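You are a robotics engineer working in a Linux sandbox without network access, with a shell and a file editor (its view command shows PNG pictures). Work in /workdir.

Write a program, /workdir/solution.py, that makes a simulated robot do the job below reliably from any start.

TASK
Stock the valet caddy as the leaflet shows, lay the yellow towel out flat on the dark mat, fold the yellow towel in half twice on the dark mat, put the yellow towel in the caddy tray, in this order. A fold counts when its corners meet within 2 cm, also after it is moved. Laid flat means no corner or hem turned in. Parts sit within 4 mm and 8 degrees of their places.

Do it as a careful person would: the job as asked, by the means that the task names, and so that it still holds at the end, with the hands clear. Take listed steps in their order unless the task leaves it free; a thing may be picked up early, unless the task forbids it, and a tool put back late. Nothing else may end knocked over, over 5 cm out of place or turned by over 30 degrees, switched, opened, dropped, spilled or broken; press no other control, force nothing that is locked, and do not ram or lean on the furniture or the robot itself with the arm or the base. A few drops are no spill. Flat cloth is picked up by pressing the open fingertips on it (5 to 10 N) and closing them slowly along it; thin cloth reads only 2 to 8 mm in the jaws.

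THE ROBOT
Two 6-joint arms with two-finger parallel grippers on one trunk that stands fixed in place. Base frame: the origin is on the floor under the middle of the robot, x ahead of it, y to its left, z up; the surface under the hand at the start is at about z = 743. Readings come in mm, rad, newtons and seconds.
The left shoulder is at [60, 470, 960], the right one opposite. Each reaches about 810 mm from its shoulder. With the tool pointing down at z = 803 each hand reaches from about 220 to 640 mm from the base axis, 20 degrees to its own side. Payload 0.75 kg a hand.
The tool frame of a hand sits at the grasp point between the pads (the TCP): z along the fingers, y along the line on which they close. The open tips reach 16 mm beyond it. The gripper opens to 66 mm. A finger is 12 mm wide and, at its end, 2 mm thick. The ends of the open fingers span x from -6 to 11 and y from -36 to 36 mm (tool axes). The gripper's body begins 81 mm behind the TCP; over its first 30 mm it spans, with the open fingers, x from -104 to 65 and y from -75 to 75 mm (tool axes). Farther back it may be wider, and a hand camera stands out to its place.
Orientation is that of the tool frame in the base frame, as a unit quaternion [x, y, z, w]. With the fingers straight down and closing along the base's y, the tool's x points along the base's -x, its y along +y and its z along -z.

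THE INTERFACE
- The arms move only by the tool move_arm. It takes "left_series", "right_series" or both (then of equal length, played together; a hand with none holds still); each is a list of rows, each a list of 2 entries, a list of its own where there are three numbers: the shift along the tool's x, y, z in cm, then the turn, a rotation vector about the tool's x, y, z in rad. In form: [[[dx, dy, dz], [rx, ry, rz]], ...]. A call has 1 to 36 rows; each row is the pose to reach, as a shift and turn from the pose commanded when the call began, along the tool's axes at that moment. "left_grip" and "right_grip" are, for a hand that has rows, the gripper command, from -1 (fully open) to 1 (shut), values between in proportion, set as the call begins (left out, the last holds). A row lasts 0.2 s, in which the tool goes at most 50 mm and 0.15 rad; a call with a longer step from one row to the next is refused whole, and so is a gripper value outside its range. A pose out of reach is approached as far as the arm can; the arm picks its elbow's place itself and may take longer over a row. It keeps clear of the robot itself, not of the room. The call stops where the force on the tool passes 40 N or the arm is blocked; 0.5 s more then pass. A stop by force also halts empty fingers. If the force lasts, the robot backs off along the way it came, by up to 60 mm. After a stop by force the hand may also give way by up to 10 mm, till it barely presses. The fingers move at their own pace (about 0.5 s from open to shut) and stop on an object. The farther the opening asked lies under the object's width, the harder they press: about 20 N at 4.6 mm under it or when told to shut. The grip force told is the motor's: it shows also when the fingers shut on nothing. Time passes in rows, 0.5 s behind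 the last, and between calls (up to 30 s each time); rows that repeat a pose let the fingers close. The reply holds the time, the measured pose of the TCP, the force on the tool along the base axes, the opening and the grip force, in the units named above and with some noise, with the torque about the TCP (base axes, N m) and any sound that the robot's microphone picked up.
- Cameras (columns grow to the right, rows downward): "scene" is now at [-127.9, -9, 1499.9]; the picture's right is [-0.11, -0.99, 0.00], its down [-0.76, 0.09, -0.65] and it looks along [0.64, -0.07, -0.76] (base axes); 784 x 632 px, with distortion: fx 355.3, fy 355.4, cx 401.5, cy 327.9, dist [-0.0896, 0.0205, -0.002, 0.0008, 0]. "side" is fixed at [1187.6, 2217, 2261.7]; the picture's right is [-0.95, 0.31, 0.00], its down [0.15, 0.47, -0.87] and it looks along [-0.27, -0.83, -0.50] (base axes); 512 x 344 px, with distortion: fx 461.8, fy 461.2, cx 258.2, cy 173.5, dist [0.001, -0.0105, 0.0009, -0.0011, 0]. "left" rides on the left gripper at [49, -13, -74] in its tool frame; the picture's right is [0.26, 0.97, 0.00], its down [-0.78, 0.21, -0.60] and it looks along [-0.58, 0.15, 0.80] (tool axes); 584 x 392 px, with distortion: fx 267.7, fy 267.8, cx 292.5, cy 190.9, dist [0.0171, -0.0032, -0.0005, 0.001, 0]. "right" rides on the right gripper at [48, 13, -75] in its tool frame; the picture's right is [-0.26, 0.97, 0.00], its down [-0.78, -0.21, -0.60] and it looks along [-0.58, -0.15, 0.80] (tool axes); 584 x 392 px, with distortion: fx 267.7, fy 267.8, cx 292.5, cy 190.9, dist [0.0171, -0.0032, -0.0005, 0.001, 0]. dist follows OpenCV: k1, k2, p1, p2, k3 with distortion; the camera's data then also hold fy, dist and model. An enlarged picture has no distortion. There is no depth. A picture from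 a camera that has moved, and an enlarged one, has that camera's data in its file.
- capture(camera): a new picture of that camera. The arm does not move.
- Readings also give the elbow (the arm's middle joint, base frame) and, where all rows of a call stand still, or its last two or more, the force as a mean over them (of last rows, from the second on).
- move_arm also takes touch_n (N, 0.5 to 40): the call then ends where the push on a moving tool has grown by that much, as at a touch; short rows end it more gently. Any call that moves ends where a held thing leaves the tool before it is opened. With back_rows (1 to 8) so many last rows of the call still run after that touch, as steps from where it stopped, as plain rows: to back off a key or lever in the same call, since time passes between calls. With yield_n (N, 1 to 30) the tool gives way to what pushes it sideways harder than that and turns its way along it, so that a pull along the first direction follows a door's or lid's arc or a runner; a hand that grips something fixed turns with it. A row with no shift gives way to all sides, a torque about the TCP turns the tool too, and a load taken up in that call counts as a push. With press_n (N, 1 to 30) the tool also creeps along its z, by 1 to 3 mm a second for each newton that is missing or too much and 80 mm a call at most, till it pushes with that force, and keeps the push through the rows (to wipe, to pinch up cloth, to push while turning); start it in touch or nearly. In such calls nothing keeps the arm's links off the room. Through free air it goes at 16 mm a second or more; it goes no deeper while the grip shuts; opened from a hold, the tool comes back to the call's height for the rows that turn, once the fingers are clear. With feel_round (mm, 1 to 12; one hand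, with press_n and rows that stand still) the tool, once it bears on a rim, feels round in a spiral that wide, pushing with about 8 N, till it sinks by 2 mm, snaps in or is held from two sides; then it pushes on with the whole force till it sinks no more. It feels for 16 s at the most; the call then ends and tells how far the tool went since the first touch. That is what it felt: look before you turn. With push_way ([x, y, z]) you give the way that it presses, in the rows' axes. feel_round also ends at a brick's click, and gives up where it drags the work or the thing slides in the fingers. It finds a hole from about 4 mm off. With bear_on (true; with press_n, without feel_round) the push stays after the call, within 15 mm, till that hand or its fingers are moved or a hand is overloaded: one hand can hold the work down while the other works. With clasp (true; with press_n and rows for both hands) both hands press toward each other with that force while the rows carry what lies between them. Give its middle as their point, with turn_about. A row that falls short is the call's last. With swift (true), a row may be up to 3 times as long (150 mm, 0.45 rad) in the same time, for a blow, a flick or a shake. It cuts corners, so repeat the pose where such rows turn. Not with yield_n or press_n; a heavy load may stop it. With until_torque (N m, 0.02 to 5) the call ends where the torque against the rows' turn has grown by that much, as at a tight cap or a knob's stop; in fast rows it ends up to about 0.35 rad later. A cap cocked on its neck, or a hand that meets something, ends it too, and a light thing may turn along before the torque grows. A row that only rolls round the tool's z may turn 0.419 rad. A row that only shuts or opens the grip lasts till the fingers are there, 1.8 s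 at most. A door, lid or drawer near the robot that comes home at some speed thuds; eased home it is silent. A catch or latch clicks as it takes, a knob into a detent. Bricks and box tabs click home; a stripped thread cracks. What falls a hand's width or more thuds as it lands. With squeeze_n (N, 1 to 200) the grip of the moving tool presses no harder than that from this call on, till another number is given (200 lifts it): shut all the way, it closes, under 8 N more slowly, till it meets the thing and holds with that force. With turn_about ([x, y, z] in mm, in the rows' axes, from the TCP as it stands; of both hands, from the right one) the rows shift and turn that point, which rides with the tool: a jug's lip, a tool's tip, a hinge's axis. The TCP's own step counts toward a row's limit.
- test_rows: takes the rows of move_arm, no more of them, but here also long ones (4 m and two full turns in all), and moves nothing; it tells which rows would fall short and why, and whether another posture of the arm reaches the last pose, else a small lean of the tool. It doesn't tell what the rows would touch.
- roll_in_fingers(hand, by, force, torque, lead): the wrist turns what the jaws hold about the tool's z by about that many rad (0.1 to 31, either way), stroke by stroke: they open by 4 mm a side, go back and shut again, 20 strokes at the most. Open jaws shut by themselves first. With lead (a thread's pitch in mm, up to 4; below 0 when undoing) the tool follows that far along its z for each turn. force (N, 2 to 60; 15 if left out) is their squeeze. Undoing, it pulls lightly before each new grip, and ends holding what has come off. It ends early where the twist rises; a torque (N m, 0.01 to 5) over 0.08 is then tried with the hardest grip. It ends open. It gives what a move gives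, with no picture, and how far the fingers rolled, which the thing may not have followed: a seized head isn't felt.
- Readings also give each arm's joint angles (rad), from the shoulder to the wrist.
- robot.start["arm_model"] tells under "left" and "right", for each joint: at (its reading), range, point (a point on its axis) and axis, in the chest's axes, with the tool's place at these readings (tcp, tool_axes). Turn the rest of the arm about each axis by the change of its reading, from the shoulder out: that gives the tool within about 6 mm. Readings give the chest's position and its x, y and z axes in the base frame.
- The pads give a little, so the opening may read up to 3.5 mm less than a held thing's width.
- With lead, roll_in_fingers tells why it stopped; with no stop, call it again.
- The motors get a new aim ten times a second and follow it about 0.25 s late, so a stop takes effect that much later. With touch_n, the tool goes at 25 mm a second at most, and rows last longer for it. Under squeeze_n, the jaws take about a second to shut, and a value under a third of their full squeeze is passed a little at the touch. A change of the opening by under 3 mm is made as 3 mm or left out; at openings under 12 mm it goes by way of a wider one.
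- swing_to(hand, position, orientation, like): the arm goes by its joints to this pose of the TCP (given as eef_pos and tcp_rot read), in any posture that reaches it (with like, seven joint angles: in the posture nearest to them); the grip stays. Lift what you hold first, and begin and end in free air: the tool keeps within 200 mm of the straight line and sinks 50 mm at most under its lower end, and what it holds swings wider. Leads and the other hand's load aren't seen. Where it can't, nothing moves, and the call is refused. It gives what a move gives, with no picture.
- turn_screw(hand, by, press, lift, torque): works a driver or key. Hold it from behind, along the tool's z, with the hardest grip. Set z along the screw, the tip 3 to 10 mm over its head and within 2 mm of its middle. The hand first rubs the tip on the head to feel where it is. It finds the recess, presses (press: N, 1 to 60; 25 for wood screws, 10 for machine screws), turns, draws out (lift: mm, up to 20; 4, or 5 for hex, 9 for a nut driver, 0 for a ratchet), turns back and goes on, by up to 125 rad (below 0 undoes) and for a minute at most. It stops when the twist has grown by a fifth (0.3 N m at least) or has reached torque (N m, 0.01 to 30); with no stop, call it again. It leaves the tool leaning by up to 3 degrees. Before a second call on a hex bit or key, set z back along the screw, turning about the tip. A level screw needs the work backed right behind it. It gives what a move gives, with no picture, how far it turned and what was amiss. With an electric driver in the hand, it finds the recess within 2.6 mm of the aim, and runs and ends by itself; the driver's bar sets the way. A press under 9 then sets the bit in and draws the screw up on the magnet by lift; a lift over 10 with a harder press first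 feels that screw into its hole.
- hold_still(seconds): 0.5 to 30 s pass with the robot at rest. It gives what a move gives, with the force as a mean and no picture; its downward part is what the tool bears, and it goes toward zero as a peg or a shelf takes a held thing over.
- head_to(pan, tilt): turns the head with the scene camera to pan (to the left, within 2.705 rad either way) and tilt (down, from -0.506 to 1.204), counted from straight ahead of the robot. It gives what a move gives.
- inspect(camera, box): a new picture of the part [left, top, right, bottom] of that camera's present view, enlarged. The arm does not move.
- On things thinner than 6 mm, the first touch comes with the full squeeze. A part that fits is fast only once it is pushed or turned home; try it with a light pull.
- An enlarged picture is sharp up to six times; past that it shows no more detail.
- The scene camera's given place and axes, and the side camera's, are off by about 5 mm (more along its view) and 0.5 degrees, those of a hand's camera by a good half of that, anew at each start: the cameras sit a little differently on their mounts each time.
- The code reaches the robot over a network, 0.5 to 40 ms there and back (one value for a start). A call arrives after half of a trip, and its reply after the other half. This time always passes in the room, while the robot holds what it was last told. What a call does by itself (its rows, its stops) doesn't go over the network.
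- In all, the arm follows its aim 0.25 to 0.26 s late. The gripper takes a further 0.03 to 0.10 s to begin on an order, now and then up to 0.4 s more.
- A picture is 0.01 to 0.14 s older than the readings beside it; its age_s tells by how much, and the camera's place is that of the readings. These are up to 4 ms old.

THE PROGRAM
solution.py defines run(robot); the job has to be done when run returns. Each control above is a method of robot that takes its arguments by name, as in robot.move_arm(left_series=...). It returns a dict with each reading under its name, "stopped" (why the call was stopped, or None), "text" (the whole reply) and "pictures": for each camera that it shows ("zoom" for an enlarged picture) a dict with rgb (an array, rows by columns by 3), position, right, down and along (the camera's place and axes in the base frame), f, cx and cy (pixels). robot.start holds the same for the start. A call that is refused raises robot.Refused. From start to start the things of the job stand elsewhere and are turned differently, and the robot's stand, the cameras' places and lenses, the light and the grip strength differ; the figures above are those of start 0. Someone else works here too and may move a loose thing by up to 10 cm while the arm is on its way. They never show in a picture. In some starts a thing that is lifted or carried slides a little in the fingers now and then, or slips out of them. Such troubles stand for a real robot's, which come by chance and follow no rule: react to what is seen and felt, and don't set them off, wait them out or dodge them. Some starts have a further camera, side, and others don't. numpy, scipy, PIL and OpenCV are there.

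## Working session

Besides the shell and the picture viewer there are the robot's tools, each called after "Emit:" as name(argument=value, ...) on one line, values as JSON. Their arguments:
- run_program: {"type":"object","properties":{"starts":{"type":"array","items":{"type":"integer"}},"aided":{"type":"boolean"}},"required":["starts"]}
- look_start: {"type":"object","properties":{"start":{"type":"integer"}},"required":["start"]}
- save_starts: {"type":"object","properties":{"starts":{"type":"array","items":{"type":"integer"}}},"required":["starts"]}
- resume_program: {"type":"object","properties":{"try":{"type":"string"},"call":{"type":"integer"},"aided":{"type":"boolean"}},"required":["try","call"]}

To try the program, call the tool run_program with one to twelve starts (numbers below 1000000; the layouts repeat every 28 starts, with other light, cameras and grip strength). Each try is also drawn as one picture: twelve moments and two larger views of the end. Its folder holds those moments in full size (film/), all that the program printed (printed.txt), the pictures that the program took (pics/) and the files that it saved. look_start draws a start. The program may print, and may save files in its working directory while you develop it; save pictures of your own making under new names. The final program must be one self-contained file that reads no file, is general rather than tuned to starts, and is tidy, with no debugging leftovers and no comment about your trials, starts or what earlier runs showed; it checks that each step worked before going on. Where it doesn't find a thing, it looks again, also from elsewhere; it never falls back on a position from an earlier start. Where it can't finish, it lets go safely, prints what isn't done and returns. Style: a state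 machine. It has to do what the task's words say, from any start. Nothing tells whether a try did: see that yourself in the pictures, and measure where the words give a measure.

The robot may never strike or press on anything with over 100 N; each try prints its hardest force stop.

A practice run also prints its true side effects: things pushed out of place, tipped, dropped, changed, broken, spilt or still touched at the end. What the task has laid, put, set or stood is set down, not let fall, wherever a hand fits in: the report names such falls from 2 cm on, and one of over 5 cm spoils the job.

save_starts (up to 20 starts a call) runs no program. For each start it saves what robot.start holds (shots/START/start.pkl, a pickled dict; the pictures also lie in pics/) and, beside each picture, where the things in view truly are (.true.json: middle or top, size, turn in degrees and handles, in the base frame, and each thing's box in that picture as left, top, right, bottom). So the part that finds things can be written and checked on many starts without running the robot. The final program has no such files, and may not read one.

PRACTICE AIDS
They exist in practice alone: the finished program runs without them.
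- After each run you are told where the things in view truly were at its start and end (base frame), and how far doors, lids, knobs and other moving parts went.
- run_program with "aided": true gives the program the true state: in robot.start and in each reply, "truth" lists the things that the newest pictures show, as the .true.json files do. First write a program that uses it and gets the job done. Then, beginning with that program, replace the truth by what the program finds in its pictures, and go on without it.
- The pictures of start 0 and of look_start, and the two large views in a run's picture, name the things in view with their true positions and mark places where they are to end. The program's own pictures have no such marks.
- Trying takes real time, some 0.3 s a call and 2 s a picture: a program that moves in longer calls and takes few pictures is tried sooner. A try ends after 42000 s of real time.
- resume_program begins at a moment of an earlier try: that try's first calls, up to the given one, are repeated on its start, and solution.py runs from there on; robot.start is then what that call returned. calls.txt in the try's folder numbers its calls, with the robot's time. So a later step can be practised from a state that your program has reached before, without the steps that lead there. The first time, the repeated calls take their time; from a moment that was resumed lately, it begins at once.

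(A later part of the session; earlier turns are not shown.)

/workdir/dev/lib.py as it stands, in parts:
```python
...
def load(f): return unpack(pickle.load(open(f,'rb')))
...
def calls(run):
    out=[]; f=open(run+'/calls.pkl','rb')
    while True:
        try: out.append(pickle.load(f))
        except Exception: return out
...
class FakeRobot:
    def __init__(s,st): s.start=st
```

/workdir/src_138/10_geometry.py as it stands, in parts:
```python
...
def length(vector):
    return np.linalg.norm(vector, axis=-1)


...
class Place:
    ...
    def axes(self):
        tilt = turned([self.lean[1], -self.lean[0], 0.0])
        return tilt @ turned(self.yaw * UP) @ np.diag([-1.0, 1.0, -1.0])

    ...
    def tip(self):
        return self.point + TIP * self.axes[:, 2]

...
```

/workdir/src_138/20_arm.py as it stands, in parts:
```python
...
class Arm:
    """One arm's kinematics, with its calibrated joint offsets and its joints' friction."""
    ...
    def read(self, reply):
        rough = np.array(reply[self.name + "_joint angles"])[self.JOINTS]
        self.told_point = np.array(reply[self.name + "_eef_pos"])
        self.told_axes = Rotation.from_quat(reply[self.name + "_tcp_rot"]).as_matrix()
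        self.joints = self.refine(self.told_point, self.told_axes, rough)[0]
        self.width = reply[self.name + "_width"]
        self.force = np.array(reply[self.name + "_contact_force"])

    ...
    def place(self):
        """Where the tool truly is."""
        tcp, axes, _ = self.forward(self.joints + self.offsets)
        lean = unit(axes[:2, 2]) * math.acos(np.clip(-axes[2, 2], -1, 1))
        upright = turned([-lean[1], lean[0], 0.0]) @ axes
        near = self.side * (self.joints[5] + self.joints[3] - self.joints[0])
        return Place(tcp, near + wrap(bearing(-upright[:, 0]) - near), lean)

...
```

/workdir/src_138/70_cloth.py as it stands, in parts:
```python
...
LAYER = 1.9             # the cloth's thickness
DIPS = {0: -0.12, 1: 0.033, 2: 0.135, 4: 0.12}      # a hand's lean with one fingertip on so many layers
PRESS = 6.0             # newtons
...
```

View /workdir/view/a.png

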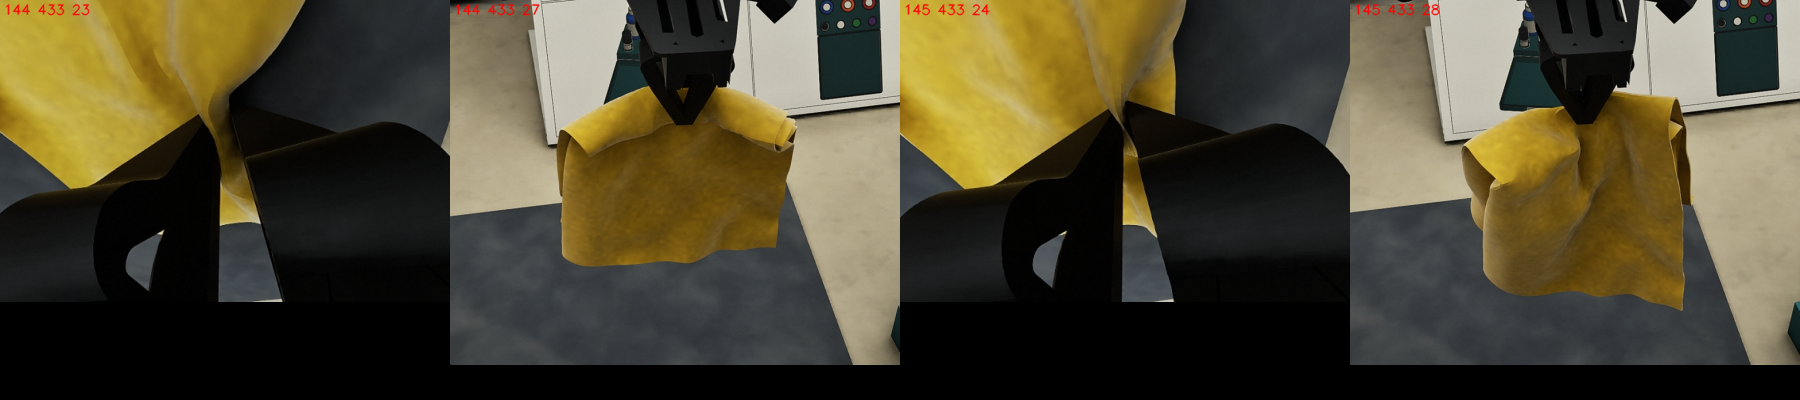

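```bash
cd /workdir; sed -n 1,347p src/20_arm.py
```

```text
# ---------------------------------------------------------------- the arms

class Arm:
    """One arm's kinematics, with its calibrated joint offsets and its joints' friction."""

    JOINTS = [0, 1, 3, 4, 5, 6]
    LAG_RISING = np.array([3.0, 10.0, 8.0, 3.0, 2.0, 4.0]) / 1000
    LAG_FALLING = np.array([-3.0, -25.0, -6.0, -3.0, -9.0, -4.0]) / 1000
    LOWEST = np.array([-2.0, -1.2, 0.55, -1.5, 0.2, -2.9])
    HIGHEST = np.array([2.0, 1.05, 2.7, 1.5, 2.1, 2.9])

    def __init__(self, name, start):
        model, chest = start["arm_model"][name], np.array(start["chest position"])
        self.name = name
        self.side = 1.0 if name == "left" else -1.0
        self.home = np.array(model["at"])[self.JOINTS]
        self.home_axes = unit(np.array(model["axis"])[self.JOINTS])
        self.home_points = np.array(model["point"])[self.JOINTS] + chest
        self.home_tcp = np.array(model["tcp"]) + chest
        self.home_tool = Rotation.from_matrix(np.array(model["tool_axes"]).T).as_matrix()
        self.shoulder = self.home_points[1]
        self.offsets = np.zeros(6)      # true joint angles less the readings
        self.mount = np.zeros(6)        # the camera's shift and turn on its mount
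        self.lag = np.zeros(6)          # commanded joint angles less the readings
        self.gains = np.ones(3)         # the camera's white balance
        self.load = None                # the part that the fingers hold
        self.obstacles = []             # the parts that stand by while it handles the towel
        self.read(start)
        self.eye_point = self.eye(View(start["pictures"][name]))[0]

    def read(self, reply):
        rough = np.array(reply[self.name + "_joint angles"])[self.JOINTS]
        self.told_point = np.array(reply[self.name + "_eef_pos"])
        self.told_axes = Rotation.from_quat(reply[self.name + "_tcp_rot"]).as_matrix()
        self.joints = self.refine(self.told_point, self.told_axes, rough)[0]
        self.width = reply[self.name + "_width"]
        self.force = np.array(reply[self.name + "_contact_force"])

    def forward(self, joints):
        """The TCP, the tool's axes and the Jacobian at these joint angles."""
        turn, shift = np.eye(3), np.zeros(3)
        axes, points = [], []
        for axis, point, angle in zip(self.home_axes, self.home_points, joints - self.home):
            axes.append(turn @ axis)
            points.append(turn @ point + shift)
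            turn = turn @ turned(axis * angle)
            shift = points[-1] - turn @ point
        tcp = turn @ self.home_tcp + shift
        jacobian = np.hstack([np.cross(axes, tcp - np.array(points)), axes]).T
        return tcp, turn @ self.home_tool, jacobian

    def refine(self, point, axes, joints):
        for _ in range(20):
            tcp, tool, jacobian = self.forward(joints)
            error = np.r_[point - tcp, turn_of(axes @ tool.T)]
            if length(error[:3]) < 0.05 and length(error[3:]) < 2e-4:
                return joints, True
            step = np.linalg.lstsq(jacobian, error, rcond=None)[0]
            joints = joints + step * min(1.0, 0.5 / np.abs(step).max())
        return joints, False

    def azimuth(self, point):
        return bearing(point[:2] - self.shoulder[:2])

    def solve(self, place, slack=0.0):
        """The joint readings that truly put the tool at a place; None if it is out of reach."""
        axes = place.axes
        wrist = place.point - length(self.home_tcp - self.home_points[4]) * axes[:, 2]
        if length(wrist - self.shoulder) > length(np.diff(self.home_points[[1, 2, 4]], axis=0)).sum():
            return None
        azimuth = self.azimuth(wrist)
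        seed = np.array([-self.side * azimuth, 0.3, 1.3, 0.0, 1.2, self.side * (place.yaw - azimuth)])
        joints, found = self.refine(place.point, axes, seed)
        joints = joints - self.offsets
        within = np.all(joints > self.LOWEST - slack) and np.all(joints < self.HIGHEST + slack)
        return joints if found and within else None

    def reaches(self, *places):
        return all(self.solve(place) is not None for place in places)

    @property
    def place(self):
        """Where the tool truly is."""
        tcp, axes, _ = self.forward(self.joints + self.offsets)
        lean = unit(axes[:2, 2]) * math.acos(np.clip(-axes[2, 2], -1, 1))
        upright = turned([-lean[1], lean[0], 0.0]) @ axes
        near = self.side * (self.joints[5] + self.joints[3] - self.joints[0])
        return Place(tcp, near + wrap(bearing(-upright[:, 0]) - near), lean)

    def lag_after(self, lag, step):
        """The friction's lag once the joints have been asked to turn by a step."""
        share = np.clip(np.abs(step) / 0.003, 0, 1)
        falling = self.LAG_FALLING.copy()
        falling[1] *= length(self.told_point[:2] - self.shoulder[:2]) / 330
        return lag + share * (np.where(step > 0, self.LAG_RISING, falling) - lag)

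    def camera(self, joints, eye, offsets, mount):
        """The true origin and axes of the hand camera; eye is its told place on the tool."""
        tcp, axes, _ = self.forward(joints + offsets)
        return tcp + axes @ (eye[0] + mount[:3]), axes @ turned(mount[3:]) @ eye[1]

    def eye(self, view):
        return self.told_axes.T @ (view.origin - self.told_point), self.told_axes.T @ view.axes

    def finger_outlines(self):
        """For each finger, points in the tool's axes whose hull encloses it."""
        half = self.width / 2
        shape = np.array([[x, y, z] for z, xs, ys in FINGER_SECTIONS for x in xs for y in ys])
        return [(shape + [0, half, 0]) * [1, side, 1] for side in (1, -1)]

    def leaning(self, point, yaw=None, most=0.7, spare=12.0):
        """The most upright place, leaning away from the shoulder, that reaches a point."""
        way = unit(point[:2] - self.shoulder[:2])
        for angle in np.arange(0.0, most + 0.01, 0.05):
            place = Place(np.array(point, float), bearing(way) if yaw is None else yaw, way * angle)
            if self.reaches(place.shifted(at(way * spare, spare))):
                return place
        raise Trouble(f"the {self.name} hand does not reach {np.round(point)}")

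    def aimed(self, target, distance, yaw, lean):
        """The place from which the camera sees a target just beyond the open fingertips."""
        axes = Place(target, yaw, lean).axes
        return Place(target - axes @ (self.eye_point + distance * SIGHT_LINE), yaw, lean)

    def viewpoints(self, target, distance, lowest):
        """Places from which to look down on a target, the best first and each from another side."""
        azimuth, found = self.azimuth(target), []
        for roll in (0.0, 0.8, -0.8, 1.6, -1.6, 2.4, -2.4):
            for outward in np.arange(0.0, 0.9, 0.1):
                lean = outward * heading(azimuth) - 0.3 * heading(azimuth + roll)
                place = self.aimed(target, distance, azimuth + roll, lean)
                if place.point[2] > lowest and self.reaches(place, self.aimed(target, distance, azimuth + roll, 0.9 * lean)):
                    found.append((outward + 0.05 * abs(place.yaw - self.place.yaw), place))
                    break
        return [place for _, place in sorted(found, key=lambda pair: pair[0])]

    def within_reach(self, place):
        """A place in free air, leaning further out or in if that is needed to reach it."""
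        way = unit(place.point[:2] - self.shoulder[:2])
        for angle in sorted(0.05 * np.arange(-10, 29), key=lambda angle: abs(angle - 0.01)):
            leant = replace(place, lean=place.lean + way * angle)
            if self.reaches(leant, leant.shifted(at(way * 8, 0.0))):
                return leant
        raise Trouble(f"the {self.name} hand does not reach {np.round(place.point)}")


FELL_SHORT = "a hand fell short"
SIGHT_LINE = np.array([-0.32, 0.0, 0.947])      # in the tool's axes
# A finger's cross sections in the tool's axes: z, its extent in x, and in y beyond the pad.
FINGER_SECTIONS = [(17.0, (-5.0, 7.0), (0.0, 3.0)),
                   (-14.0, (-8.0, 15.0), (0.0, 14.0)),
                   (-36.0, (-11.0, 17.0), (0.0, 38.0)),
                   (-70.0, (-16.0, 15.0), (0.0, 36.0))]
# The gripper's body as boxes in the tool's axes: its rail, its motor, its stalk and the camera.
BODY = np.array([[[-25.0, -75.0, -111.0], [42.0, 75.0, -81.0]],
                 [[-28.0, -40.0, -170.0], [28.0, 40.0, -111.0]],
                 [[-104.0, -25.0, -150.0], [-28.0, 25.0, -95.0]],
                 [[35.0, -25.0, -90.0], [65.0, 25.0, -62.0]]])
BODY_POINTS = np.array([point for box in BODY for point in itertools.product(*np.linspace(*box, 6).T)])


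def hands_apart(first, second):
    """The gap between the bodies of two hands at their places."""
    points = np.vstack([a.local(b.world(BODY_POINTS)) for a, b in ((first, second), (second, first))])[:, None]
    return float(length(np.maximum(BODY[:, 0] - points, points - BODY[:, 1]).clip(0)).min())


class Rig:
    """The robot's controls in terms of true places."""

    def __init__(self, robot):
        self.robot, self.time = robot, robot.start["time"]
        self.left, self.right = self.arms = [Arm(name, robot.start) for name in ("left", "right")]

    def other(self, arm):
        return self.right if arm is self.left else self.left

    def _read(self, reply):
        self.time = reply["time"]
        for arm in self.arms:
            arm.read(reply)
        return reply

    def wait(self, seconds):
        self._read(self.robot.hold_still(seconds=seconds))

    @staticmethod
    def _steps(paths, speed):
        """The paths cut into rows, with the same number of rows for each arm."""
        steps = {arm: [] for arm in paths}
        starts = {arm: arm.place for arm in paths}
        for goals in zip(*paths.values()):
            goals = dict(zip(paths, goals))
            count = max(max(length(goal.point - starts[arm].point),
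                            330 * length(turn_of(goal.axes @ starts[arm].axes.T)),
                            330 * abs(goal.yaw - starts[arm].yaw))
                        for arm, goal in goals.items()) / (0.2 * speed)
            count = max(1, math.ceil(count))
            for arm, goal in goals.items():
                steps[arm] += [starts[arm].toward(goal, (i + 1) / count) for i in range(count)]
            starts = goals
        return steps

    def _keep_apart(self, ways):
        now = {arm: arm.place for arm in self.arms}
        least = min(5.0, hands_apart(*now.values()) - 2)
        for places in zip(*ways.values()):
            if hands_apart(*{**now, **dict(zip(ways, places))}.values()) < least:
                raise Trouble("the hands would meet")

    def move(self, paths, speed=200.0, opening=None, pause=0, **options):
        """Takes each arm through its places (mm a second); returns why it stopped, or None."""
        paths = {arm: path if isinstance(path, list) else [path] for arm, path in paths.items()}
        plans, ways = {}, self._steps(paths, speed)
        self._keep_apart(ways)
        for arm, steps in ways.items():
            plans[arm] = [arm.solve(step, slack=0.1) for step in steps + steps[-1:] * pause]
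            if any(joints is None for joints in plans[arm]):
                raise Trouble(f"a way is out of the {arm.name} hand's reach")
        first, count = 0, len(next(iter(plans.values())))
        while first < count:
            call = dict(options)
            lags = {}
            for arm, plan in plans.items():
                call[arm.name + "_series"], lags[arm] = self._rows(arm, plan[first:first + 36])
            stopped = self._call(call, plans, opening)
            for arm, lag in lags.items():
                arm.lag = lag * (0.0 if stopped else 1.0)
            brushed = re.search(r"row (\d+).*left the tool", stopped or "")
            if stopped and (not brushed or any(arm.load for arm in plans)):
                return stopped
            first += max(1, int(brushed[1]) - 1) if brushed else 36     # cloth that slides off is no hindrance
        short = any(length(arm.place.point - path[-1].point) > 25 for arm, path in paths.items())
        return FELL_SHORT if short else None

    @staticmethod
    def _rows(arm, plan):
        """Rows that lead the joints by their friction's lag, and the lag at their end."""
        origin, axes, _ = arm.forward(arm.joints + arm.lag)
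        rows, lag, last = [], arm.lag, arm.joints
        shift, turn = np.zeros(3), np.eye(3)
        for joints in plan:
            lag, last = arm.lag_after(lag, joints - last), joints
            tcp, tool, _ = arm.forward(joints + lag)
            step, swing = axes.T @ (tcp - origin) - shift, turn_of(turn.T @ axes.T @ tool)
            share = 1 / max(1.0, length(step) / 49, length(swing) / 0.147)
            shift, turn = shift + share * step, turn @ turned(share * swing)
            rows.append([(shift / 10).tolist(), turn_of(turn).tolist()])
        return rows, lag

    def _call(self, call, arms, opening):
        if opening is not None:
            for arm in arms:
                call[arm.name + "_grip"] = float(np.clip(1 - 2 * opening / FULL_OPENING, -1, 1))
        try:
            return self._read(self.robot.move_arm(**call))["stopped"]
        except self.robot.Refused as refusal:
            raise Trouble(f"a move was refused: {refusal}") from None

    def allows(self, arm, place):
        """Whether the robot lets a hand go straight to a place, which may be near its own deck."""
        origin, axes, _ = arm.forward(arm.joints + arm.lag)
        joints = arm.solve(place, slack=0.1)
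        if joints is None:
            return False
        tcp, tool, _ = arm.forward(joints)
        row = [(axes.T @ (tcp - origin) / 10).tolist(), turn_of(axes.T @ tool).tolist()]
        return "fall short" not in self.robot.test_rows(**{arm.name + "_series": [row]})["text"]

    def stay(self, arms, rows=1, opening=None, **options):
        """Rows that stand still, to work the fingers or to press."""
        call = {arm.name + "_series": [[[0, 0, 0], [0, 0, 0]]] * rows for arm in arms}
        return self._call({**call, **options}, arms, opening)

    def press(self, shifts, force, rows, opening=None, **options):
        """Presses hands down while each slides by its shift in all but the last two rows."""
        call, shares = {"press_n": force}, np.minimum(np.arange(1, rows + 1) / (rows - 2), 1.0)
        for arm, shift in shifts.items():
            step = at(shift, 0.0) @ arm.told_axes
            call[arm.name + "_series"] = [[(share * step / 10).tolist(), [0, 0, 0]] for share in shares]
        call["push_way"] = unit(sum(-UP @ arm.told_axes for arm in shifts)).tolist()
        return self._call({**call, **options}, list(shifts), opening)

    def go(self, paths, **options):
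        """A move that has to reach its end."""
        stopped = self.move(paths, **options)
        if stopped == FELL_SHORT:       # as after pressing, which leaves the command deep under the hand
            stopped = self.move({arm: path[-1] if isinstance(path, list) else path for arm, path in paths.items()}, **options)
        if stopped:
            raise Trouble(f"a move ended early: {stopped}")

    def settle(self, arm, goal, spot=np.zeros(3), within=1.0, tries=3):
        """Corrects sideways until a spot that rides with the tool stands where the goal has it."""
        for _ in range(tries):
            here = arm.place
            miss = (goal.world(spot) - here.world(spot))[:2]
            trace('  settle', miss, here.point[2] - goal.point[2], length(here.lean - goal.lean) * 1000)  # dev
            if length(miss) < within:
                return
            self.go({arm: here.shifted(at(0.8 * miss, -0.7))}, pause=3)

    def travel(self, arm, goal, height=TRAVEL_Z, **options):
        """Goes up, over and down to a place."""
        here = arm.place
        path = [goal]
        if goal.point[2] < height - 5:
            path.insert(0, arm.within_reach(goal.at_height(height)))
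        if here.point[2] < height - 15:
            path.insert(0, arm.within_reach(here.at_height(height)))
        self.go({arm: path}, **options)

    def step_clear(self, arm):
        """Takes a hand a step away from the other, in the best way that is free."""
        there = self.other(arm).place
        steps = [arm.place.shifted(at(90 * way, 25.0)) for way in heading(arm.side * np.linspace(0, math.pi, 7))]
        for step in sorted(steps, key=lambda step: -hands_apart(step, there)):
            with suppress(Trouble):
                if clearance(arm.within_reach(step), arm.width, arm.obstacles) > 5:
                    return self.go({arm: arm.within_reach(step)})

    def rest(self, arm):
        """Draws a hand back to its own side, out of the other's way."""
        goal = Place(at(arm.shoulder[:2] + [270.0, 0.0], TRAVEL_Z + 40), 0.0)
        if hands_apart(arm.place.at_height(self.other(arm).place.point[2]), self.other(arm).place) < 60:
            self.step_clear(arm)
        if length(arm.place.point - goal.point) > 60:
            self.travel(arm, goal)

    def _true_view(self, arm, picture):
        view = View(picture)
        view.rgb = cv2.transform(view.rgb, np.diag(arm.gains))
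        view.joints, view.eye = arm.joints, arm.eye(view)
        view.origin, view.axes = arm.camera(arm.joints, view.eye, arm.offsets, arm.mount)
        return view.behind([arm.place.world(outline) for outline in arm.finger_outlines()])

    def look(self, arm):
        return self._true_view(arm, self.robot.capture(camera=arm.name)["pictures"][arm.name])

    def enlarge(self, arm, view, points, margin=0.0):
        """An enlarged picture of the part of a present view that holds the points."""
        pixels = view.project(points).reshape(-1, 2)
        low = np.clip(pixels.min(0) - margin, 0, view.size - 12)
        high = np.clip(pixels.max(0) + margin, low + 10, view.size - 1)
        reply = self.robot.inspect(camera=arm.name, box=[int(v) for v in (*low, *high)])
        return self._true_view(arm, reply["pictures"]["zoom"])
```

```bash
cd /workdir/dev; cat lib.py | head -60
```

```text
"""offline access to the program's code and to kept data"""
import glob,pickle,sys,os,json
import numpy as np, cv2
sys.path.insert(0,'/workdir/dev')
from common import truth,start,loadpic,grid
np.set_printoptions(linewidth=200,suppress=True,precision=2)
def trace(*a): pass
def keep(*a,**k): pass
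for _f in sorted(glob.glob('/workdir/src/*.py')): exec(compile(open(_f).read(),_f,'exec'),globals())
def unpack(o):
    if isinstance(o,tuple) and len(o)==2 and isinstance(o[0],str):
        if o[0]=='View':
            v=View.__new__(View); v.__dict__.update(o[1]); v.rgb=cv2.imdecode(v.rgb,1); v.free=cv2.imdecode(v.free,0)>0; return v
        if o[0] in('Frame','Place'): return globals()[o[0]](**o[1])
    if isinstance(o,list): return [unpack(x) for x in o]
    if isinstance(o,dict): return {k:unpack(x) for k,x in o.items()}
    return o
def load(f): return unpack(pickle.load(open(f,'rb')))
def kept(run,tag): return [load(f) for f in sorted(glob.glob(f'{run}/dbg/*_{tag}.pkl'))]
def calls(run):
    out=[]; f=open(run+'/calls.pkl','rb')
    while True:
        try: out.append(pickle.load(f))
        except Exception: return out
def runs(n): return sorted(glob.glob(f'/workdir/runs/{n:03d}_*'),key=lambda r:int(r.split('start')[-1].split('_')[0]) if r.split('start')[-1].split('_')[0].isdigit() else 0)
class FakeRobot:
    def __init__(s,st): s.start=st
```

```bash
cd /workdir/dev; cat > t8.py <<'E'
"""t8.py RUN.. : the hand's dip and height during the stow's scoop"""
from lib import *
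import re
for n in sys.argv[1:]:
  for r in sorted(glob.glob(f'/workdir/runs/{n}*')):
    try: L=open(r+'/log.txt').read().split('\n'); d=pickle.load(open(r+'/job.pkl','rb'))
    except OSError: continue
    if not any('TOWEL held3' in l or 'TOWEL hung' in l for l in L): continue
    C=calls(r); off=d.get('first',0)
    a=Arm.__new__(Arm)
    try: Arm.__init__(a,'right',{**d['start'],**C[0][3]})
    except KeyError: pass
    a.offsets=d['arms'][1]['offsets']
    I=None
    for i,l in enumerate(L):
        g=lambda l:np.array(eval(re.search(r'\[\[.*?\]\]',l)[0]))
        if 'TOWEL before' in l:
            B=g(l); dd=B[:,:2]-B[:,:2].mean(0); I=[int((dd@w).argmax()) for w in ([1,-1],[-1,-1],[-1,1],[1,1])]
        if 'TOWEL held3' in l or (off and 'scooped' in l):
            n0=int(l[1:].split()[0])-off
            cs=[c for c in C[max(0,n0-26):n0+1] if c[1]=='move_arm']
            k=max(j for j,c in enumerate(cs) if 'press_n' in c[2]); j=k
            while 'press_n' in cs[j][2]: j-=1
            out=[]
            for c in cs[j:k+1]:
                a.read(c[3]); p=a.place; y=p.axes[:,1]*np.sign(p.axes[0,1]); out.append((a.width,y[2]*100,p.tip[2]-743,p.axes[2,0]))
            res=''
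            for m in L[i:i+12]:
                if 'TOWEL in ' in m and I:
                    n1=int(m[1:].split()[0])-off; c=[c for c in C[:n1+1] if c[1]=='move_arm'][-1]; a.read(c[3]); res='w%.1f '%a.width+str(np.round(length(g(m)[I][:,:2]-a.place.tip[:2])).astype(int))
            print(r[-12:],'tilt%+.2f'%out[0][3],'yaw%+.1f'%p.yaw,'dip',' '.join('%d'%round(o[1]) for o in out[:1]+out[-8:]),'| z',' '.join('%.1f'%o[2] for o in out[-8:]),'| w%.1f'%out[-1][0],res)
E
python3 t8.py 129 130 131 132 133 134 135 136 137 138 14
```

```text
129_start337 tilt+0.01 yaw+1.5 dip 12 12 12 12 11 11 12 12 11 | z 4.5 4.5 3.9 3.2 2.7 2.0 2.6 2.9 | w6.7 w5.9 [142 141 143 135]
129_start342 tilt+0.00 yaw-1.6 dip 12 12 12 11 11 11 11 11 11 | z 5.3 5.3 4.6 3.7 3.3 2.6 2.9 3.1 | w8.9 w5.0 [124 128 133 118]
129_start345 tilt+0.00 yaw-1.5 dip 12 12 11 11 11 11 12 12 11 | z 3.9 3.9 2.9 2.8 1.8 1.4 2.0 2.4 | w4.2 w3.8 [143 129 122 120]
129_start352 tilt-0.00 yaw+1.7 dip 12 12 12 11 11 11 12 12 11 | z 4.7 4.7 3.8 3.6 2.9 2.5 2.5 3.1 | w8.5 w5.2 [125 128 129 122]
129_start355 tilt-0.01 yaw-1.6 dip 11 11 11 11 11 11 12 12 12 | z 3.6 3.7 3.3 2.3 2.1 1.6 1.8 2.6 | w8.1 w5.9 [136 137 136 126]
129_start358 tilt+0.00 yaw-1.5 dip 12 12 12 11 11 12 12 12 13 | z 5.3 5.1 4.4 3.9 3.2 2.7 2.6 3.6 | w8.5 w8.5 [152 150 125 125]
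129_start361 tilt+0.00 yaw+1.5 dip 12 12 12 12 12 12 13 13 12 | z 5.8 6.0 5.1 4.5 4.2 3.5 3.4 3.8 | w8.2 w5.8 [143 143 149 139]
134_start292 tilt-0.00 yaw-1.6 dip 12 12 12 12 12 12 12 13 12 | z 5.1 5.0 4.3 3.8 2.6 2.3 2.5 2.9 | w8.2 w7.2 [136 141 139 123]
134_start292 tilt-0.00 yaw-1.6 dip 12 12 12 12 12 12 12 13 12 | z 5.1 5.0 4.3 3.8 2.6 2.3 2.5 2.9 | w8.2 w7.2 [136 141 139 123]
135_start375 tilt-0.00 yaw+1.6 dip 12 12 13 12 12 12 12 13 12 | z 5.7 5.8 5.3 4.3 3.8 3.2 3.1 3.8 | w5.9 w5.3 [127 140 139 130]
136_start397 tilt+0.00 yaw+1.5 dip 12 12 12 12 12 12 11 12 12 | z 5.5 5.6 4.9 4.2 3.4 2.9 3.1 3.3 | w6.7 w5.2 [130 132 128 128]
137_start421 tilt-0.00 yaw+1.5 dip 12 12 12 12 12 12 12 13 13 | z 4.2 4.4 3.7 3.2 2.5 2.0 2.1 2.5 | w7.8 w5.8 [140 142 142 137]
137_start424 tilt+0.01 yaw+1.6 dip 11 11 12 12 11 11 11 12 11 | z 4.1 4.5 3.8 3.1 2.3 2.2 2.2 2.8 | w11.6 w4.1 [145 147 141 127]
137_start426 tilt+0.00 yaw-1.5 dip 12 12 12 11 11 11 11 12 12 | z 6.0 6.0 4.8 4.3 3.7 3.3 3.0 3.7 | w5.7 w4.2 [139 139 127 117]
137_start430 tilt+0.00 yaw-1.6 dip 12 12 12 12 12 12 12 12 13 | z 4.9 4.5 4.3 3.5 2.9 2.3 2.4 3.2 | w6.7 w2.3 [126 113 199 119]
137_start433 tilt-0.01 yaw+1.5 dip 12 12 12 11 11 11 11 11 11 | z 4.6 4.6 3.8 3.2 2.6 2.1 2.1 2.7 | w7.4 w5.9 [154 137 218 125]
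137_start436 tilt+0.00 yaw+1.6 dip 11 11 11 11 11 10 11 11 11 | z 4.4 4.4 3.7 3.1 2.7 2.3 2.4 2.9 | w7.4 w5.9 [131 130 132 130]
137_start439 tilt+0.01 yaw-1.6 dip 12 12 12 12 11 12 12 12 12 | z 4.4 4.4 3.8 3.4 2.6 2.0 2.5 3.2 | w8.2 w7.3 [135 132 138 124]
137_start444 tilt+0.00 yaw-1.5 dip 12 13 13 11 11 11 12 12 12 | z 7.1 7.1 5.9 5.2 4.6 3.9 4.4 4.8 | w3.4 w3.4 [147 145 134 125]
137_start445 tilt+0.01 yaw+1.6 dip 11 11 11 11 11 11 12 12 12 | z 4.9 4.9 4.1 3.7 3.1 2.7 2.6 3.3 | w7.2 w5.8 [144 143 143 139]
138_start451 tilt-0.00 yaw+1.5 dip 12 12 12 11 11 11 11 12 12 | z 4.2 4.3 3.7 3.0 2.4 1.7 2.4 3.7 | w7.0 w2.2 [140 137 171 116]
138_start455 tilt-0.00 yaw-1.6 dip 12 12 12 12 12 12 12 12 12 | z 6.0 6.0 5.1 4.5 3.6 3.0 2.9 3.8 | w10.9 w3.5 [143 137 131 126]
138_start457 tilt+0.00 yaw-1.6 dip 12 12 12 11 12 11 12 12 13 | z 4.3 4.2 3.4 2.8 2.1 1.9 2.1 2.5 | w4.3 w4.3 [117 126 129 104]
138_start457 tilt-0.00 yaw-1.7 dip 12 12 12 11 11 11 12 12 11 | z 4.2 4.2 3.5 2.8 2.4 2.0 1.7 2.4 | w7.9 w5.3 [117 110 130 117]
138_start460 tilt+0.01 yaw+1.6 dip 12 12 12 11 11 11 12 11 12 | z 4.4 4.4 3.6 3.0 2.4 2.7 3.6 3.8 | w6.6 w5.9 [137 141 135  84]
138_start460 tilt+0.00 yaw+1.6 dip 12 12 11 11 11 11 12 12 11 | z 4.3 4.3 3.8 3.0 2.3 2.0 2.2 2.7 | w9.6 w5.3 [137 151 142 142]
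138_start462 tilt+0.00 yaw-1.6 dip 12 13 12 12 12 11 11 12 12 | z 4.8 4.7 4.2 3.3 2.5 2.2 2.5 4.0 | w3.2 w3.3 [152 145 125 112]
138_start463 tilt-0.00 yaw-1.5 dip 12 12 12 12 12 12 12 13 12 | z 4.6 4.6 3.9 3.2 2.7 2.1 2.8 3.0 | w6.1 w5.7 [142 138 122 125]
138_start466 tilt+0.01 yaw+1.6 dip 12 12 12 12 13 12 12 12 12 | z 4.4 4.3 3.9 2.9 2.4 1.5 1.4 1.9 | w7.7 w6.2 [150 103 186 122]
138_start466 tilt-0.00 yaw+1.6 dip 12 12 12 11 11 11 11 11 12 | z 4.1 4.1 3.2 2.7 1.8 1.4 2.0 2.9 | w7.5 w6.6 [150 110 167 113]
138_start470 tilt-0.00 yaw-1.6 dip 12 12 12 12 12 12 12 12 13 | z 5.4 5.6 5.0 4.2 3.7 3.0 3.3 3.5 | w5.3 w3.7 [131 143 137 126]
138_start471 tilt-0.00 yaw+1.6 dip 12 12 12 11 11 11 11 12 12 | z 4.9 4.9 4.2 3.7 3.1 2.4 2.8 3.0 | w9.9 w5.3 [130 128 129 129]
140_start433 tilt-0.00 yaw+1.5 dip 6 6 6 6 7 7 7 7 6 | z 2.4 2.4 1.8 1.8 2.0 2.1 2.7 2.8 | w4.7 
141_start433 tilt+0.01 yaw+1.5 dip 12 12 12 12 12 11 12 12 12 | z 4.4 4.6 3.8 3.1 2.5 1.9 2.0 2.8 | w8.6 
142_start433 tilt-0.00 yaw+1.5 dip 18 18 18 17 17 17 17 18 17 | z 6.6 6.5 5.5 4.4 3.8 2.7 2.4 3.1 | w7.4 
143_start433 tilt-0.00 yaw+1.5 dip 8 8 8 7 7 7 8 8 9 | z 3.0 3.0 2.3 2.1 1.8 1.9 2.2 2.8 | w9.4 
144_start433 tilt-0.01 yaw+1.5 dip 2 3 3 3 3 2 2 3 2 | z 1.8 1.9 2.1 2.0 2.7 2.6 2.8 3.0 | w5.9 
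145_start433 tilt+0.00 yaw+1.5 dip -2 -2 -2 -2 -2 -3 -3 -3 -3 | z 3.4 3.4 3.6 3.5 3.6 3.3 3.7 4.4 | w9.4 
```

```bash
cd /workdir; python3 - <<'E'
import sys; sys.path.insert(0,'dev'); from edit import *
sub(C,("2: 0.135, 4: 0.12}      #","2: 0.135, 4: 0.06}      #"))
E
cat src/60_towel.py; cat dev/vs.py dev/vo.py; for s in 451 457 470; do echo == $s; grep -h "== FOLD_ONCE\|== MATCH_ONCE\|== FOLD_AGAIN\|SWEEP\|TOWEL before\|TOWEL hung\|TOWEL fold1\|TOWEL turned\|TOWEL swept\|TOWEL matched" runs/138_start$s/log.txt | cut -c1-190 | awk '/FOLD_AGAIN/{print; exit} {print}'; done
```

```text
# ---------------------------------------------------------------- seeing the towel

SIDE = 314.0
FRINGE = 3.0        # the towel's outline shows this far beyond its hems
WHOLE, HALF = SIDE + 2 * FRINGE, SIDE / 2 + 2 * FRINGE
CLOTH_Z = MAT_Z + 1.5
FAR_LEFT, NEAR_LEFT, NEAR_RIGHT, FAR_RIGHT = range(4)
NEAR_HEM, FAR_HEM = (NEAR_LEFT, NEAR_RIGHT), (FAR_LEFT, FAR_RIGHT)
LEFT_HEM, RIGHT_HEM = (FAR_LEFT, NEAR_LEFT), (NEAR_RIGHT, FAR_RIGHT)


@dataclass
class Corner:
    """A point of the towel's outline, the ways of its two edges, and how little it looks like
    a single square corner lying flat."""
    point: np.ndarray
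    ways: np.ndarray
    flaw: float

    @property
    def inward(self):
        return unit(self.ways.sum(0))


def fit_line(points):
    """A point on the line through some points, and its way from the first to the last."""
    middle = points.mean(0)
    way = np.linalg.svd(points - middle, full_matrices=False)[2][0]
    return middle, way * np.sign(way @ (points[-1] - points[0]))


def crossing(first, second):
    (a, u), (b, v) = first, second
    return a + u * ((b - a) @ across(v)) / (u @ across(v) + 1e-9)


class Outline:
    """The towel from above, pieced together from views, on a grid of 1 mm around a point."""

    def __init__(self, views, around, reach=420):
        self.views = views
        self.low = np.round(around[:2]) - reach
        grid = at(plan_grid(self.low, self.low + 2 * reach, 1.0), CLOTH_Z)
        total, weights = np.zeros(grid.shape[:2] + (2,)), np.zeros(grid.shape[:2])
        for view in views:
            rays = grid - view.origin
            steep = -unit(rays)[..., 2]
            weight = view.sees(grid) * (steep > 0.6) * (400 * steep / length(rays)) ** 6
            layers = np.dstack([likeness(view.rgb, "yellow"), view.rgb[..., 0] / towel_red(view)])
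            total += weight[..., None] * view.sample(layers, grid)
            weights += weight
        yellow, self.shade = np.moveaxis(total / (weights[..., None] + 1e-9), -1, 0)
        self.seen = weights > 0
        labels, count = ndimage.label(grown(shrunk(blurred(yellow, 1.0) > 0.5, 2), 4))
        sizes = np.bincount(labels.ravel(), minlength=2)[1:]
        self.mask = ndimage.binary_fill_holes((labels == sizes.argmax() + 1) & (blurred(yellow, 1.0) > 0.5))
        self.area = float(self.mask.sum())
        self.border = np.zeros((0, 2))
        if self.area > 10 * reach:
            contours = cv2.findContours(self.mask.astype(np.uint8), cv2.RETR_EXTERNAL, cv2.CHAIN_APPROX_NONE)[0]
            points = ndimage.gaussian_filter1d(max(contours, key=len)[:, 0, ::-1].astype(float), 1.5, axis=0, mode="wrap")
            run = np.r_[0, np.cumsum(length(np.diff(points, axis=0)))]
            self.border = self.low + np.stack([np.interp(np.arange(run[-1]), run, c) for c in points.T], -1)

    def value(self, image, points):
        return pick(image, (np.asarray(points)[..., :2] - self.low)[..., ::-1])

    @property
    def middle(self):
        return self.low + np.argwhere(self.mask).mean(0)

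    def box(self):
        """The least rectangle around the outline: its frame, turned least, and its size."""
        middle, size, degrees = cv2.minAreaRect(self.border.astype(np.float32))
        quarters = round(degrees / 90)
        return Frame(np.array(middle), math.radians(degrees - 90 * quarters)), np.roll(size, quarters)

    def quad(self):
        """Where the lines of its four edges meet: far left, near left, near right, far right."""
        frame, size = self.box()
        local, lines = frame.local(self.border) / (size / 2), []
        for axis, sign in ((0, 1), (1, 1), (0, -1), (1, -1)):
            edge = (sign * local[:, axis] > 0.6) & (np.abs(local[:, 1 - axis]) < 0.6)
            if edge.sum() < 20:
                raise Trouble("the towel has no four edges")
            lines.append(fit_line(self.border[edge][np.argsort(local[edge, 1 - axis])]))
        return np.array([crossing(lines[i], lines[(i + 1) % 4]) for i in range(4)])

    def sides(self):
        """The lengths of its left, near, right and far edge."""
        corners = self.quad()
        return length(np.roll(corners, -1, 0) - corners)

    def raggedness(self, numbers=(0, 1, 2, 3), within=math.inf):
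        """How far the outline and the lines of its four edges part at the most, within some
        distance of some of its corners."""
        corners = self.quad()
        ideal = np.linspace(corners, np.roll(corners, 1, 0), 160).reshape(-1, 2)
        gaps = length(ideal[:, None] - self.border)
        near = length(np.vstack([ideal, self.border])[:, None] - corners[list(numbers)]).min(1) < within
        return float(np.r_[gaps.min(1), gaps.min(0)][near].max())

    def flaw(self, first, second):
        """How far the edge between two of its corners is from a whole, straight hem."""
        quad = self.quad()
        return self.raggedness((first, second), SIDE / 2) + abs(length(quad[second] - quad[first]) - WHOLE) / 2

    def hem(self, first, second):
        """Two of its corners, measured each by itself, and the way from the edge between them inward."""
        quad = self.quad()
        along = unit(quad[second] - quad[first])
        inward = across(along) * np.sign((quad.mean(0) - quad[first]) @ across(along))
        corners = [self.corner_near(quad[first], [inward, along]), self.corner_near(quad[second], [inward, -along])]
        if any(corner is None for corner in corners):
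            raise Trouble("a corner of the towel is not to be seen")
        return corners, inward

    def corner(self, number):
        """One of its four corners, and the ways out of it across the edge after and before it."""
        quad = self.quad()
        outward = unit(sum(unit(quad[number] - quad[number - step]) for step in (1, 3)))
        return quad[number], heading(bearing(outward) + np.array([0.25, -0.25]) * math.pi)

    def outermost(self, way):
        return self.border[(self.border @ way).argmax()]

    def ends(self, hem):
        """Spots on the very edge of the cloth near both ends of a hem, and the way out across it."""
        first, second = heading(self.box()[0].yaw + (0.25 + 0.5 * np.array(hem)) * math.pi)
        outward, along = unit(first + second), unit(first - second)
        return np.array([self.outermost(outward + 0.7 * way) - 5 * outward - 11 * way for way in (along, -along)]), outward

    def slack(self, hem):
        """How much too short a hem is, and how hollow."""
        ends = self.ends(hem)[0]
        depths = [cv2.pointPolygonTest(self.border.astype(np.float32), tuple(point), True) for point in np.linspace(*ends, 20)]
        return np.array([SIDE - 22 - length(ends[1] - ends[0]), 5 - min(depths)]).clip(0)

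    def measures(self, sides, under, over, ragged):
        """Whether it is four-sided, with its sides so little under and over some lengths."""
        try:
            excess = self.sides() - sides
        except Trouble:
            return False
        trace('measures', self.quad().mean(0), self.box()[0].yaw, excess, 'rag', self.raggedness(), 'area', self.area / SIDE ** 2)  # dev
        return excess.min() > -under and excess.max() < over and self.raggedness() < ragged

    def cut_off(self):
        """The points of the border beyond which nothing was seen."""
        return self.border[self.value(grown(~self.seen, 6), self.border) > 0.5]

    def edge_points(self):
        """The points of the border at which the towel was seen to end."""
        return self.border[self.value(grown(~self.seen, 4), self.border) < 0.5]

    def corner_near(self, guess, ways):
        """The corner near a guess from which two edges run along these ways; None if it is not seen."""
        ways = np.array(ways)
        local = (self.edge_points() - guess) @ ways.T
        local = local[length(local) < 100]
        if len(local) < 30:
            return None
        offsets = local - local[local.sum(1).argmin()]
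        edges = [(along > 8) & (along < 45) & (out < along) for out, along in (offsets.T, offsets.T[::-1])]
        if min(edge.sum() for edge in edges) < 6:
            return None
        return guess + [np.median(local[edge, axis]) for axis, edge in enumerate(edges)] @ ways

    def corners(self):
        """The outline's points, the most like a flat corner first."""
        border = self.border
        before, after = (unit(np.roll(border, k, 0) - border) for k in (22, -22))
        sharp = (before * after).sum(1) - 2 * (self.value(self.mask, border + 8 * unit(before + after)) < 0.5)
        peaks = np.nonzero((sharp == ndimage.maximum_filter1d(sharp, 41, mode="wrap")) & (sharp > -0.7))[0]
        creases = length(np.dstack(np.gradient(blurred(self.shade, 1.5)))) * shrunk(self.mask, 6)
        found = []
        for peak in peaks:
            lines = [fit_line(border[(peak + sign * np.arange(5, 40)) % len(border)]) for sign in (1, -1)]
            ways = np.array([way for _, way in lines])
            point = crossing(*lines)
            blunt = length(point - border[peak])
            if blunt > 25:
                point = border[peak]
            sector = point + np.linspace(0, 45, 23)[:, None, None] * unit(np.linspace(*ways, 15))
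            crease = np.percentile(self.value(creases, sector), 95)
            unseen = self.value(grown(~self.seen, 6), sector).max()
            parts = [abs(ways[0] @ ways[1]) / 0.25, max(blunt - 2.5, 0) / 3, crease / 0.012, 9 * unseen]
            found.append(Corner(point, ways, float(length(parts))))
            found[-1].parts = parts  # dev
        return sorted(found, key=lambda corner: corner.flaw)

    def seam(self):
        """How dark the darkest line across its middle is, such as a layer makes that lies turned back."""
        shade = blurred(self.shade, 1.0)
        lines = 1 - shade / ndimage.grey_closing(shade, 21).clip(0.1)
        return float(np.percentile(self.value(lines, plan_grid(self.middle - 35, self.middle + 35, 1.0)), 96))

    def is_flat(self, ease=0.0):
        """Whether the whole towel shows, with no corner or hem turned in; ripples may take up an ease."""
        return self.measures(WHOLE, 18 + ease, 10, 12.5 + ease / 2) and self.area > SIDE * (SIDE + 2 - ease)


def towel_red(view):
    """The red of the towel where it is well lit."""
    reds = view.rgb[..., 0][likeness(view.rgb, "yellow") > 0.5]
    return float(np.percentile(reds, 70)) if len(reds) > 50 else 200.0


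def glance(rig, arm, target):
    """The towel's outline near a point, as one hand sees it from two sides."""
    views = []
    places = arm.viewpoints(at(target, CLOTH_Z), 330, HOVER_Z + 20)
    for place in [place for place in places if hands_apart(place, rig.other(arm).place) > 40][:2]:
        rig.travel(arm, place, height=HOVER_Z + 40, opening=FULL_OPENING, pause=2)
        views.append(rig.look(arm))
    keep('scan', views, around=target)  # dev
    outline = Outline(views, target)
    if len(outline.border) == 0:
        raise Trouble("the towel is not where it was laid")
    return outline


def scan(rig, arms, around, distance=430.0):
    """Looks down on the towel near a point till its whole outline has been seen."""
    views, target, used = [], np.array(around[:2], float), Counter()
    for _ in range(6):
        arm = min(arms, key=lambda arm: length(target - arm.shoulder[:2]))
        places = arm.viewpoints(at(target, CLOTH_Z), distance, HOVER_Z + 40)
        if not places:
            break
        if rig.other(arm) in arms:
            rig.rest(rig.other(arm))
        key = tuple(np.round(target / 80))
        rig.travel(arm, places[used[key] % len(places)], height=HOVER_Z + 40, opening=FULL_OPENING, pause=2)
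        used[key] += 1
        views.append(rig.look(arm))
        outline = Outline(views, around)
        gaps = outline.cut_off()
        if len(gaps) == 0:
            keep('scan', views, around=around)  # dev
            return outline
        farthest = gaps[length(gaps - outline.middle).argmax()]
        target = gaps[length(gaps - farthest) < 120].mean(0)
    keep('scan', views, around=around)  # dev
    raise Trouble("the towel is not to be seen whole")


"""vs.py RUN cols size mm start:call,call ... : top views of the scans nearest after those calls"""
from vout import *
n,cols,sz,mm=map(int,sys.argv[1:5]); ims=[];lab=[]
for a in sys.argv[5:]:
    s,cs=a.split(':'); ks=kept(f'/workdir/runs/{n:03d}_start{s}','scan')
    for c in map(int,cs.split(',')):
        k=next(k for k in ks if k['n']>=c-1); im,o=draw(k['obj'],k['around'],k['truth'] if 'yellow towel' in k['truth'] else None,mm,marks=False); ims.append(im); lab.append(f"{s} n{k['n']}")
grid(ims,cols,'/workdir/view/a.png',size=(sz,sz),labels=lab)
"""vo.py cols size STATE RUN... : top views of the scans after a state (first time only unless ALL=1)"""
from vout import *
import glob,re
cols,sz=map(int,sys.argv[1:3]); st=sys.argv[3]; ims=[];lab=[]
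for n in sys.argv[4:]:
  for r in sorted(glob.glob(f'/workdir/runs/{int(n):03d}_start*')):
    ks=None; last=None
    for l in open(r+'/log.txt'):
        if '] == ' in l and 'FIND_TOWEL' not in l: last=l.split('== ')[1].strip()
        if 'TROUBLE' in l: last=None
        if 'TOWEL scan' in l and last==st:
            c=int(l[1:].split()[0]); ks=ks or kept(r,'scan'); k=[k for k in ks if k['n']<=c][-1]
            T=dict(k['truth']); T['yellow towel']=dict(T['yellow towel'],own_corners=eval(re.search(r'\[\[.*?\]\]',l)[0]))
            im,o=draw(k['obj'],k['around'],T,440,marks=False); ims.append(im); lab.append(f"{r.split('/')[-1]} n{c} {l.split('open')[1].split()[0]}")
            if not os.environ.get('ALL'): break
grid(ims,cols,'/workdir/view/a.png',size=(sz,sz),labels=lab)
== 451
[523 769s 1101r] == FOLD_ONCE
[524 769s 1102r] TOWEL before [[566.0,144.0,754.0],[575.0,-169.0,744.0],[265.0,-166.0,744.0],[259.0,146.0,745.0]] open 0.97 top 754.00 {}
[542 810s 1191r] TOWEL hung [[303.0,-198.0,758.0],[571.0,-220.0,783.0],[576.0,-230.0,758.0],[293.0,-207.0,764.0]] open 0.12 top 927.00 {}
[544 814s 1207r] TOWEL fold1 [[293.0,-176.0,744.0],[581.0,-156.0,744.0],[574.0,-196.0,744.0],[269.0,-182.0,748.0]] open 0.49 top 778.00 {}
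[547 819s 1217r] == MATCH_ONCE
[549 822s 1220r] TOWEL turned [[293.0,-176.0,744.0],[581.0,-156.0,744.0],[574.0,-196.0,744.0],[269.0,-182.0,748.0]] open 0.51 top 762.00 {}
[563 844s 1249r] SWEEP [0.0] reach [37.9] edge [0.0] L3(37,z3) L4(31,z1)
[566 846s 1256r] SWEEP [-8.9] reach [40.0] edge [-6.8] L3(37,z5) L4(40,z1)
[569 847s 1261r] SWEEP [-17.0] reach [47.6] edge [-7.3] L3(36,z4) L4(48,z1)
[571 849s 1268r] SWEEP end [-7.5] [-7.3] L3(36,z6) L4(39,z1)
[574 851s 1276r] TOWEL swept [[286.0,-177.0,744.0],[581.0,-156.0,744.0],[574.0,-196.0,744.0],[264.0,-177.0,744.0]] open 0.51 top 762.00 {}
[583 865s 1295r] SWEEP [0.0] reach [42.1] edge [0.0] L1(3,z1) L2(44,z3)
[587 868s 1305r] SWEEP [-5.9] reach [45.2] edge [-2.79] L1(7,z1) L2(48,z4)
[591 871s 1313r] SWEEP [0.77] reach [40.0] edge [-1.39] L1(0,z1) L2(40,z4)
[594 872s 1317r] SWEEP [4.48] reach [39.4] edge [1.76] L1(-3,z1) L2(41,z5)
[598 877s 1329r] SWEEP end [-0.38] [-0.08] L1(1,z1) L2(43,z4)
[601 880s 1335r] TOWEL swept [[286.0,-177.0,744.0],[583.0,-154.0,744.0],[579.0,-197.0,744.0],[264.0,-178.0,744.0]] open 0.51 top 762.00 {}
[607 886s 1342r] == FOLD_AGAIN
== 457
[540 876s 1208r] == FOLD_ONCE
[541 876s 1209r] TOWEL before [[583.0,178.0,753.0],[610.0,-132.0,744.0],[297.0,-150.0,744.0],[271.0,164.0,746.0]] open 0.97 top 754.00 {}
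[559 918s 1310r] TOWEL hung [[320.0,-176.0,773.0],[580.0,-150.0,776.0],[582.0,-191.0,763.0],[292.0,-197.0,771.0]] open 0.11 top 925.00 {}
[561 923s 1326r] TOWEL fold1 [[319.0,-117.0,744.0],[586.0,-67.0,746.0],[584.0,-135.0,744.0],[294.0,-148.0,744.0]] open 0.45 top 776.00 {}
[564 928s 1335r] == MATCH_ONCE
[566 931s 1339r] TOWEL turned [[319.0,-117.0,744.0],[586.0,-67.0,747.0],[584.0,-135.0,744.0],[294.0,-149.0,744.0]] open 0.47 top 777.00 {}
[580 952s 1367r] SWEEP [0.0] reach [47.5] edge [0.0] L3(44,z4) L4(19,z1)
[584 955s 1381r] SWEEP [-11.6] reach [52.9] edge [-6.2] L3(44,z7) L4(40,z1)
[587 958s 1393r] SWEEP end [-6.5] [-6.2] L3(48,z1) L4(40,z1)
[590 961s 1402r] TOWEL swept [[320.0,-133.0,744.0],[586.0,-67.0,747.0],[584.0,-135.0,744.0],[291.0,-143.0,744.0]] open 0.47 top 777.00 {}
[599 974s 1422r] SWEEP [0.0] reach [45.9] edge [0.0] L1(-26,z4) L2(42,z1)
[603 978s 1432r] SWEEP [-7.3] reach [50.3] edge [-2.93] L1(-18,z4) L2(47,z1)
[607 980s 1442r] SWEEP [1.72] reach [43.9] edge [-0.31] L1(-27,z4) L2(38,z1)
[611 983s 1451r] SWEEP [5.1] reach [41.7] edge [0.82] L1(-31,z4) L2(35,z1)
[615 988s 1465r] SWEEP end [1.43] [1.31] L1(-28,z5) L2(40,z1)
[618 991s 1473r] TOWEL swept [[320.0,-133.0,744.0],[587.0,-66.0,748.0],[590.0,-134.0,744.0],[291.0,-143.0,744.0]] open 0.47 top 777.00 {}
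[624 998s 1481r] == FOLD_AGAIN
== 470
[1041 1836s 3123r] == FOLD_ONCE
[1042 1836s 3123r] TOWEL before [[270.0,-155.0,749.0],[570.0,-159.0,751.0],[588.0,144.0,751.0],[275.0,163.0,745.0]] open 0.97 top 757.00 {}
[1060 1879s 3220r] TOWEL hung [[583.0,-212.0,790.0],[574.0,-189.0,778.0],[293.0,-206.0,765.0],[295.0,-226.0,783.0]] open 0.11 top 927.00 {}
[1062 1884s 3236r] TOWEL fold1 [[586.0,-117.0,760.0],[576.0,-123.0,751.0],[289.0,-141.0,744.0],[276.0,-124.0,746.0]] open 0.42 top 780.00 {}
[1065 1888s 3246r] == MATCH_ONCE
[1067 1891s 3249r] TOWEL turned [[586.0,-117.0,760.0],[576.0,-123.0,750.0],[289.0,-141.0,744.0],[275.0,-124.0,746.0]] open 0.49 top 769.00 {}
[1080 1914s 3280r] SWEEP [0.0] reach [51.1] edge [0.0] L3(39,z8) L4(57,z1)
[1084 1917s 3294r] SWEEP [-8.7] reach [57.7] edge [-2.09] L3(39,z11) L4(66,z1)
[1087 1918s 3303r] SWEEP [4.22] reach [47.0] edge [0.13] L3(39,z9) L4(53,z1)
[1091 1921s 3317r] SWEEP [9.5] reach [43.7] edge [2.03] L3(38,z11) L4(48,z5)
[1095 1926s 3335r] SWEEP end [4.07] [5.3] L3(40,z8) L4(53,z3)
[1098 1928s 3345r] TOWEL swept [[586.0,-117.0,760.0],[576.0,-123.0,750.0],[288.0,-141.0,745.0],[277.0,-130.0,749.0]] open 0.49 top 769.00 {}
[1107 1942s 3363r] SWEEP [0.0] reach [41.5] edge [0.0] L1(39,z9) L2(32,z19)
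[1111 1945s 3374r] SWEEP [-7.7] reach [48.2] edge [-1.0] L1(44,z11) L2(36,z20)
[1115 1948s 3384r] SWEEP [0.52] reach [41.0] edge [0.01] L1(37,z10) L2(30,z19)
[1118 1950s 3389r] SWEEP [5.9] reach [34.9] edge [-0.76] L1(33,z9) L2(27,z19)
[1121 1951s 3393r] SWEEP [10.3] reach [31.1] edge [-0.1] L1(30,z7) L2(24,z19)
[1125 1954s 3403r] SWEEP [11.4] reach [29.5] edge [-0.67] L1(28,z5) L2(23,z18)
[1128 1955s 3407r] SWEEP [17.1] reach [23.7] edge [-0.8] L1(23,z3) L2(21,z18)
[1139 1968s 3432r] SWEEP [0.0] reach [45.2] edge [0.0] L1(41,z1) L2(47,z22)
[1143 1972s 3440r] SWEEP [-6.2] reach [48.7] edge [-2.71] L1(46,z4) L2(48,z21)
[1147 1975s 3449r] SWEEP [1.7] reach [41.3] edge [-2.22] L1(40,z2) L2(43,z20)
[1151 1978s 3457r] SWEEP [6.5] reach [40.6] edge [1.88] L1(35,z1) L2(46,z19)
[1155 1982s 3468r] SWEEP end [2.18] [1.91] L1(39,z3) L2(47,z24)
[1158 1985s 3475r] TOWEL swept [[583.0,-133.0,762.0],[579.0,-124.0,744.0],[288.0,-141.0,745.0],[278.0,-132.0,747.0]] open 0.48 top 766.00 {}
[1164 1992s 3481r] == FOLD_AGAIN
```

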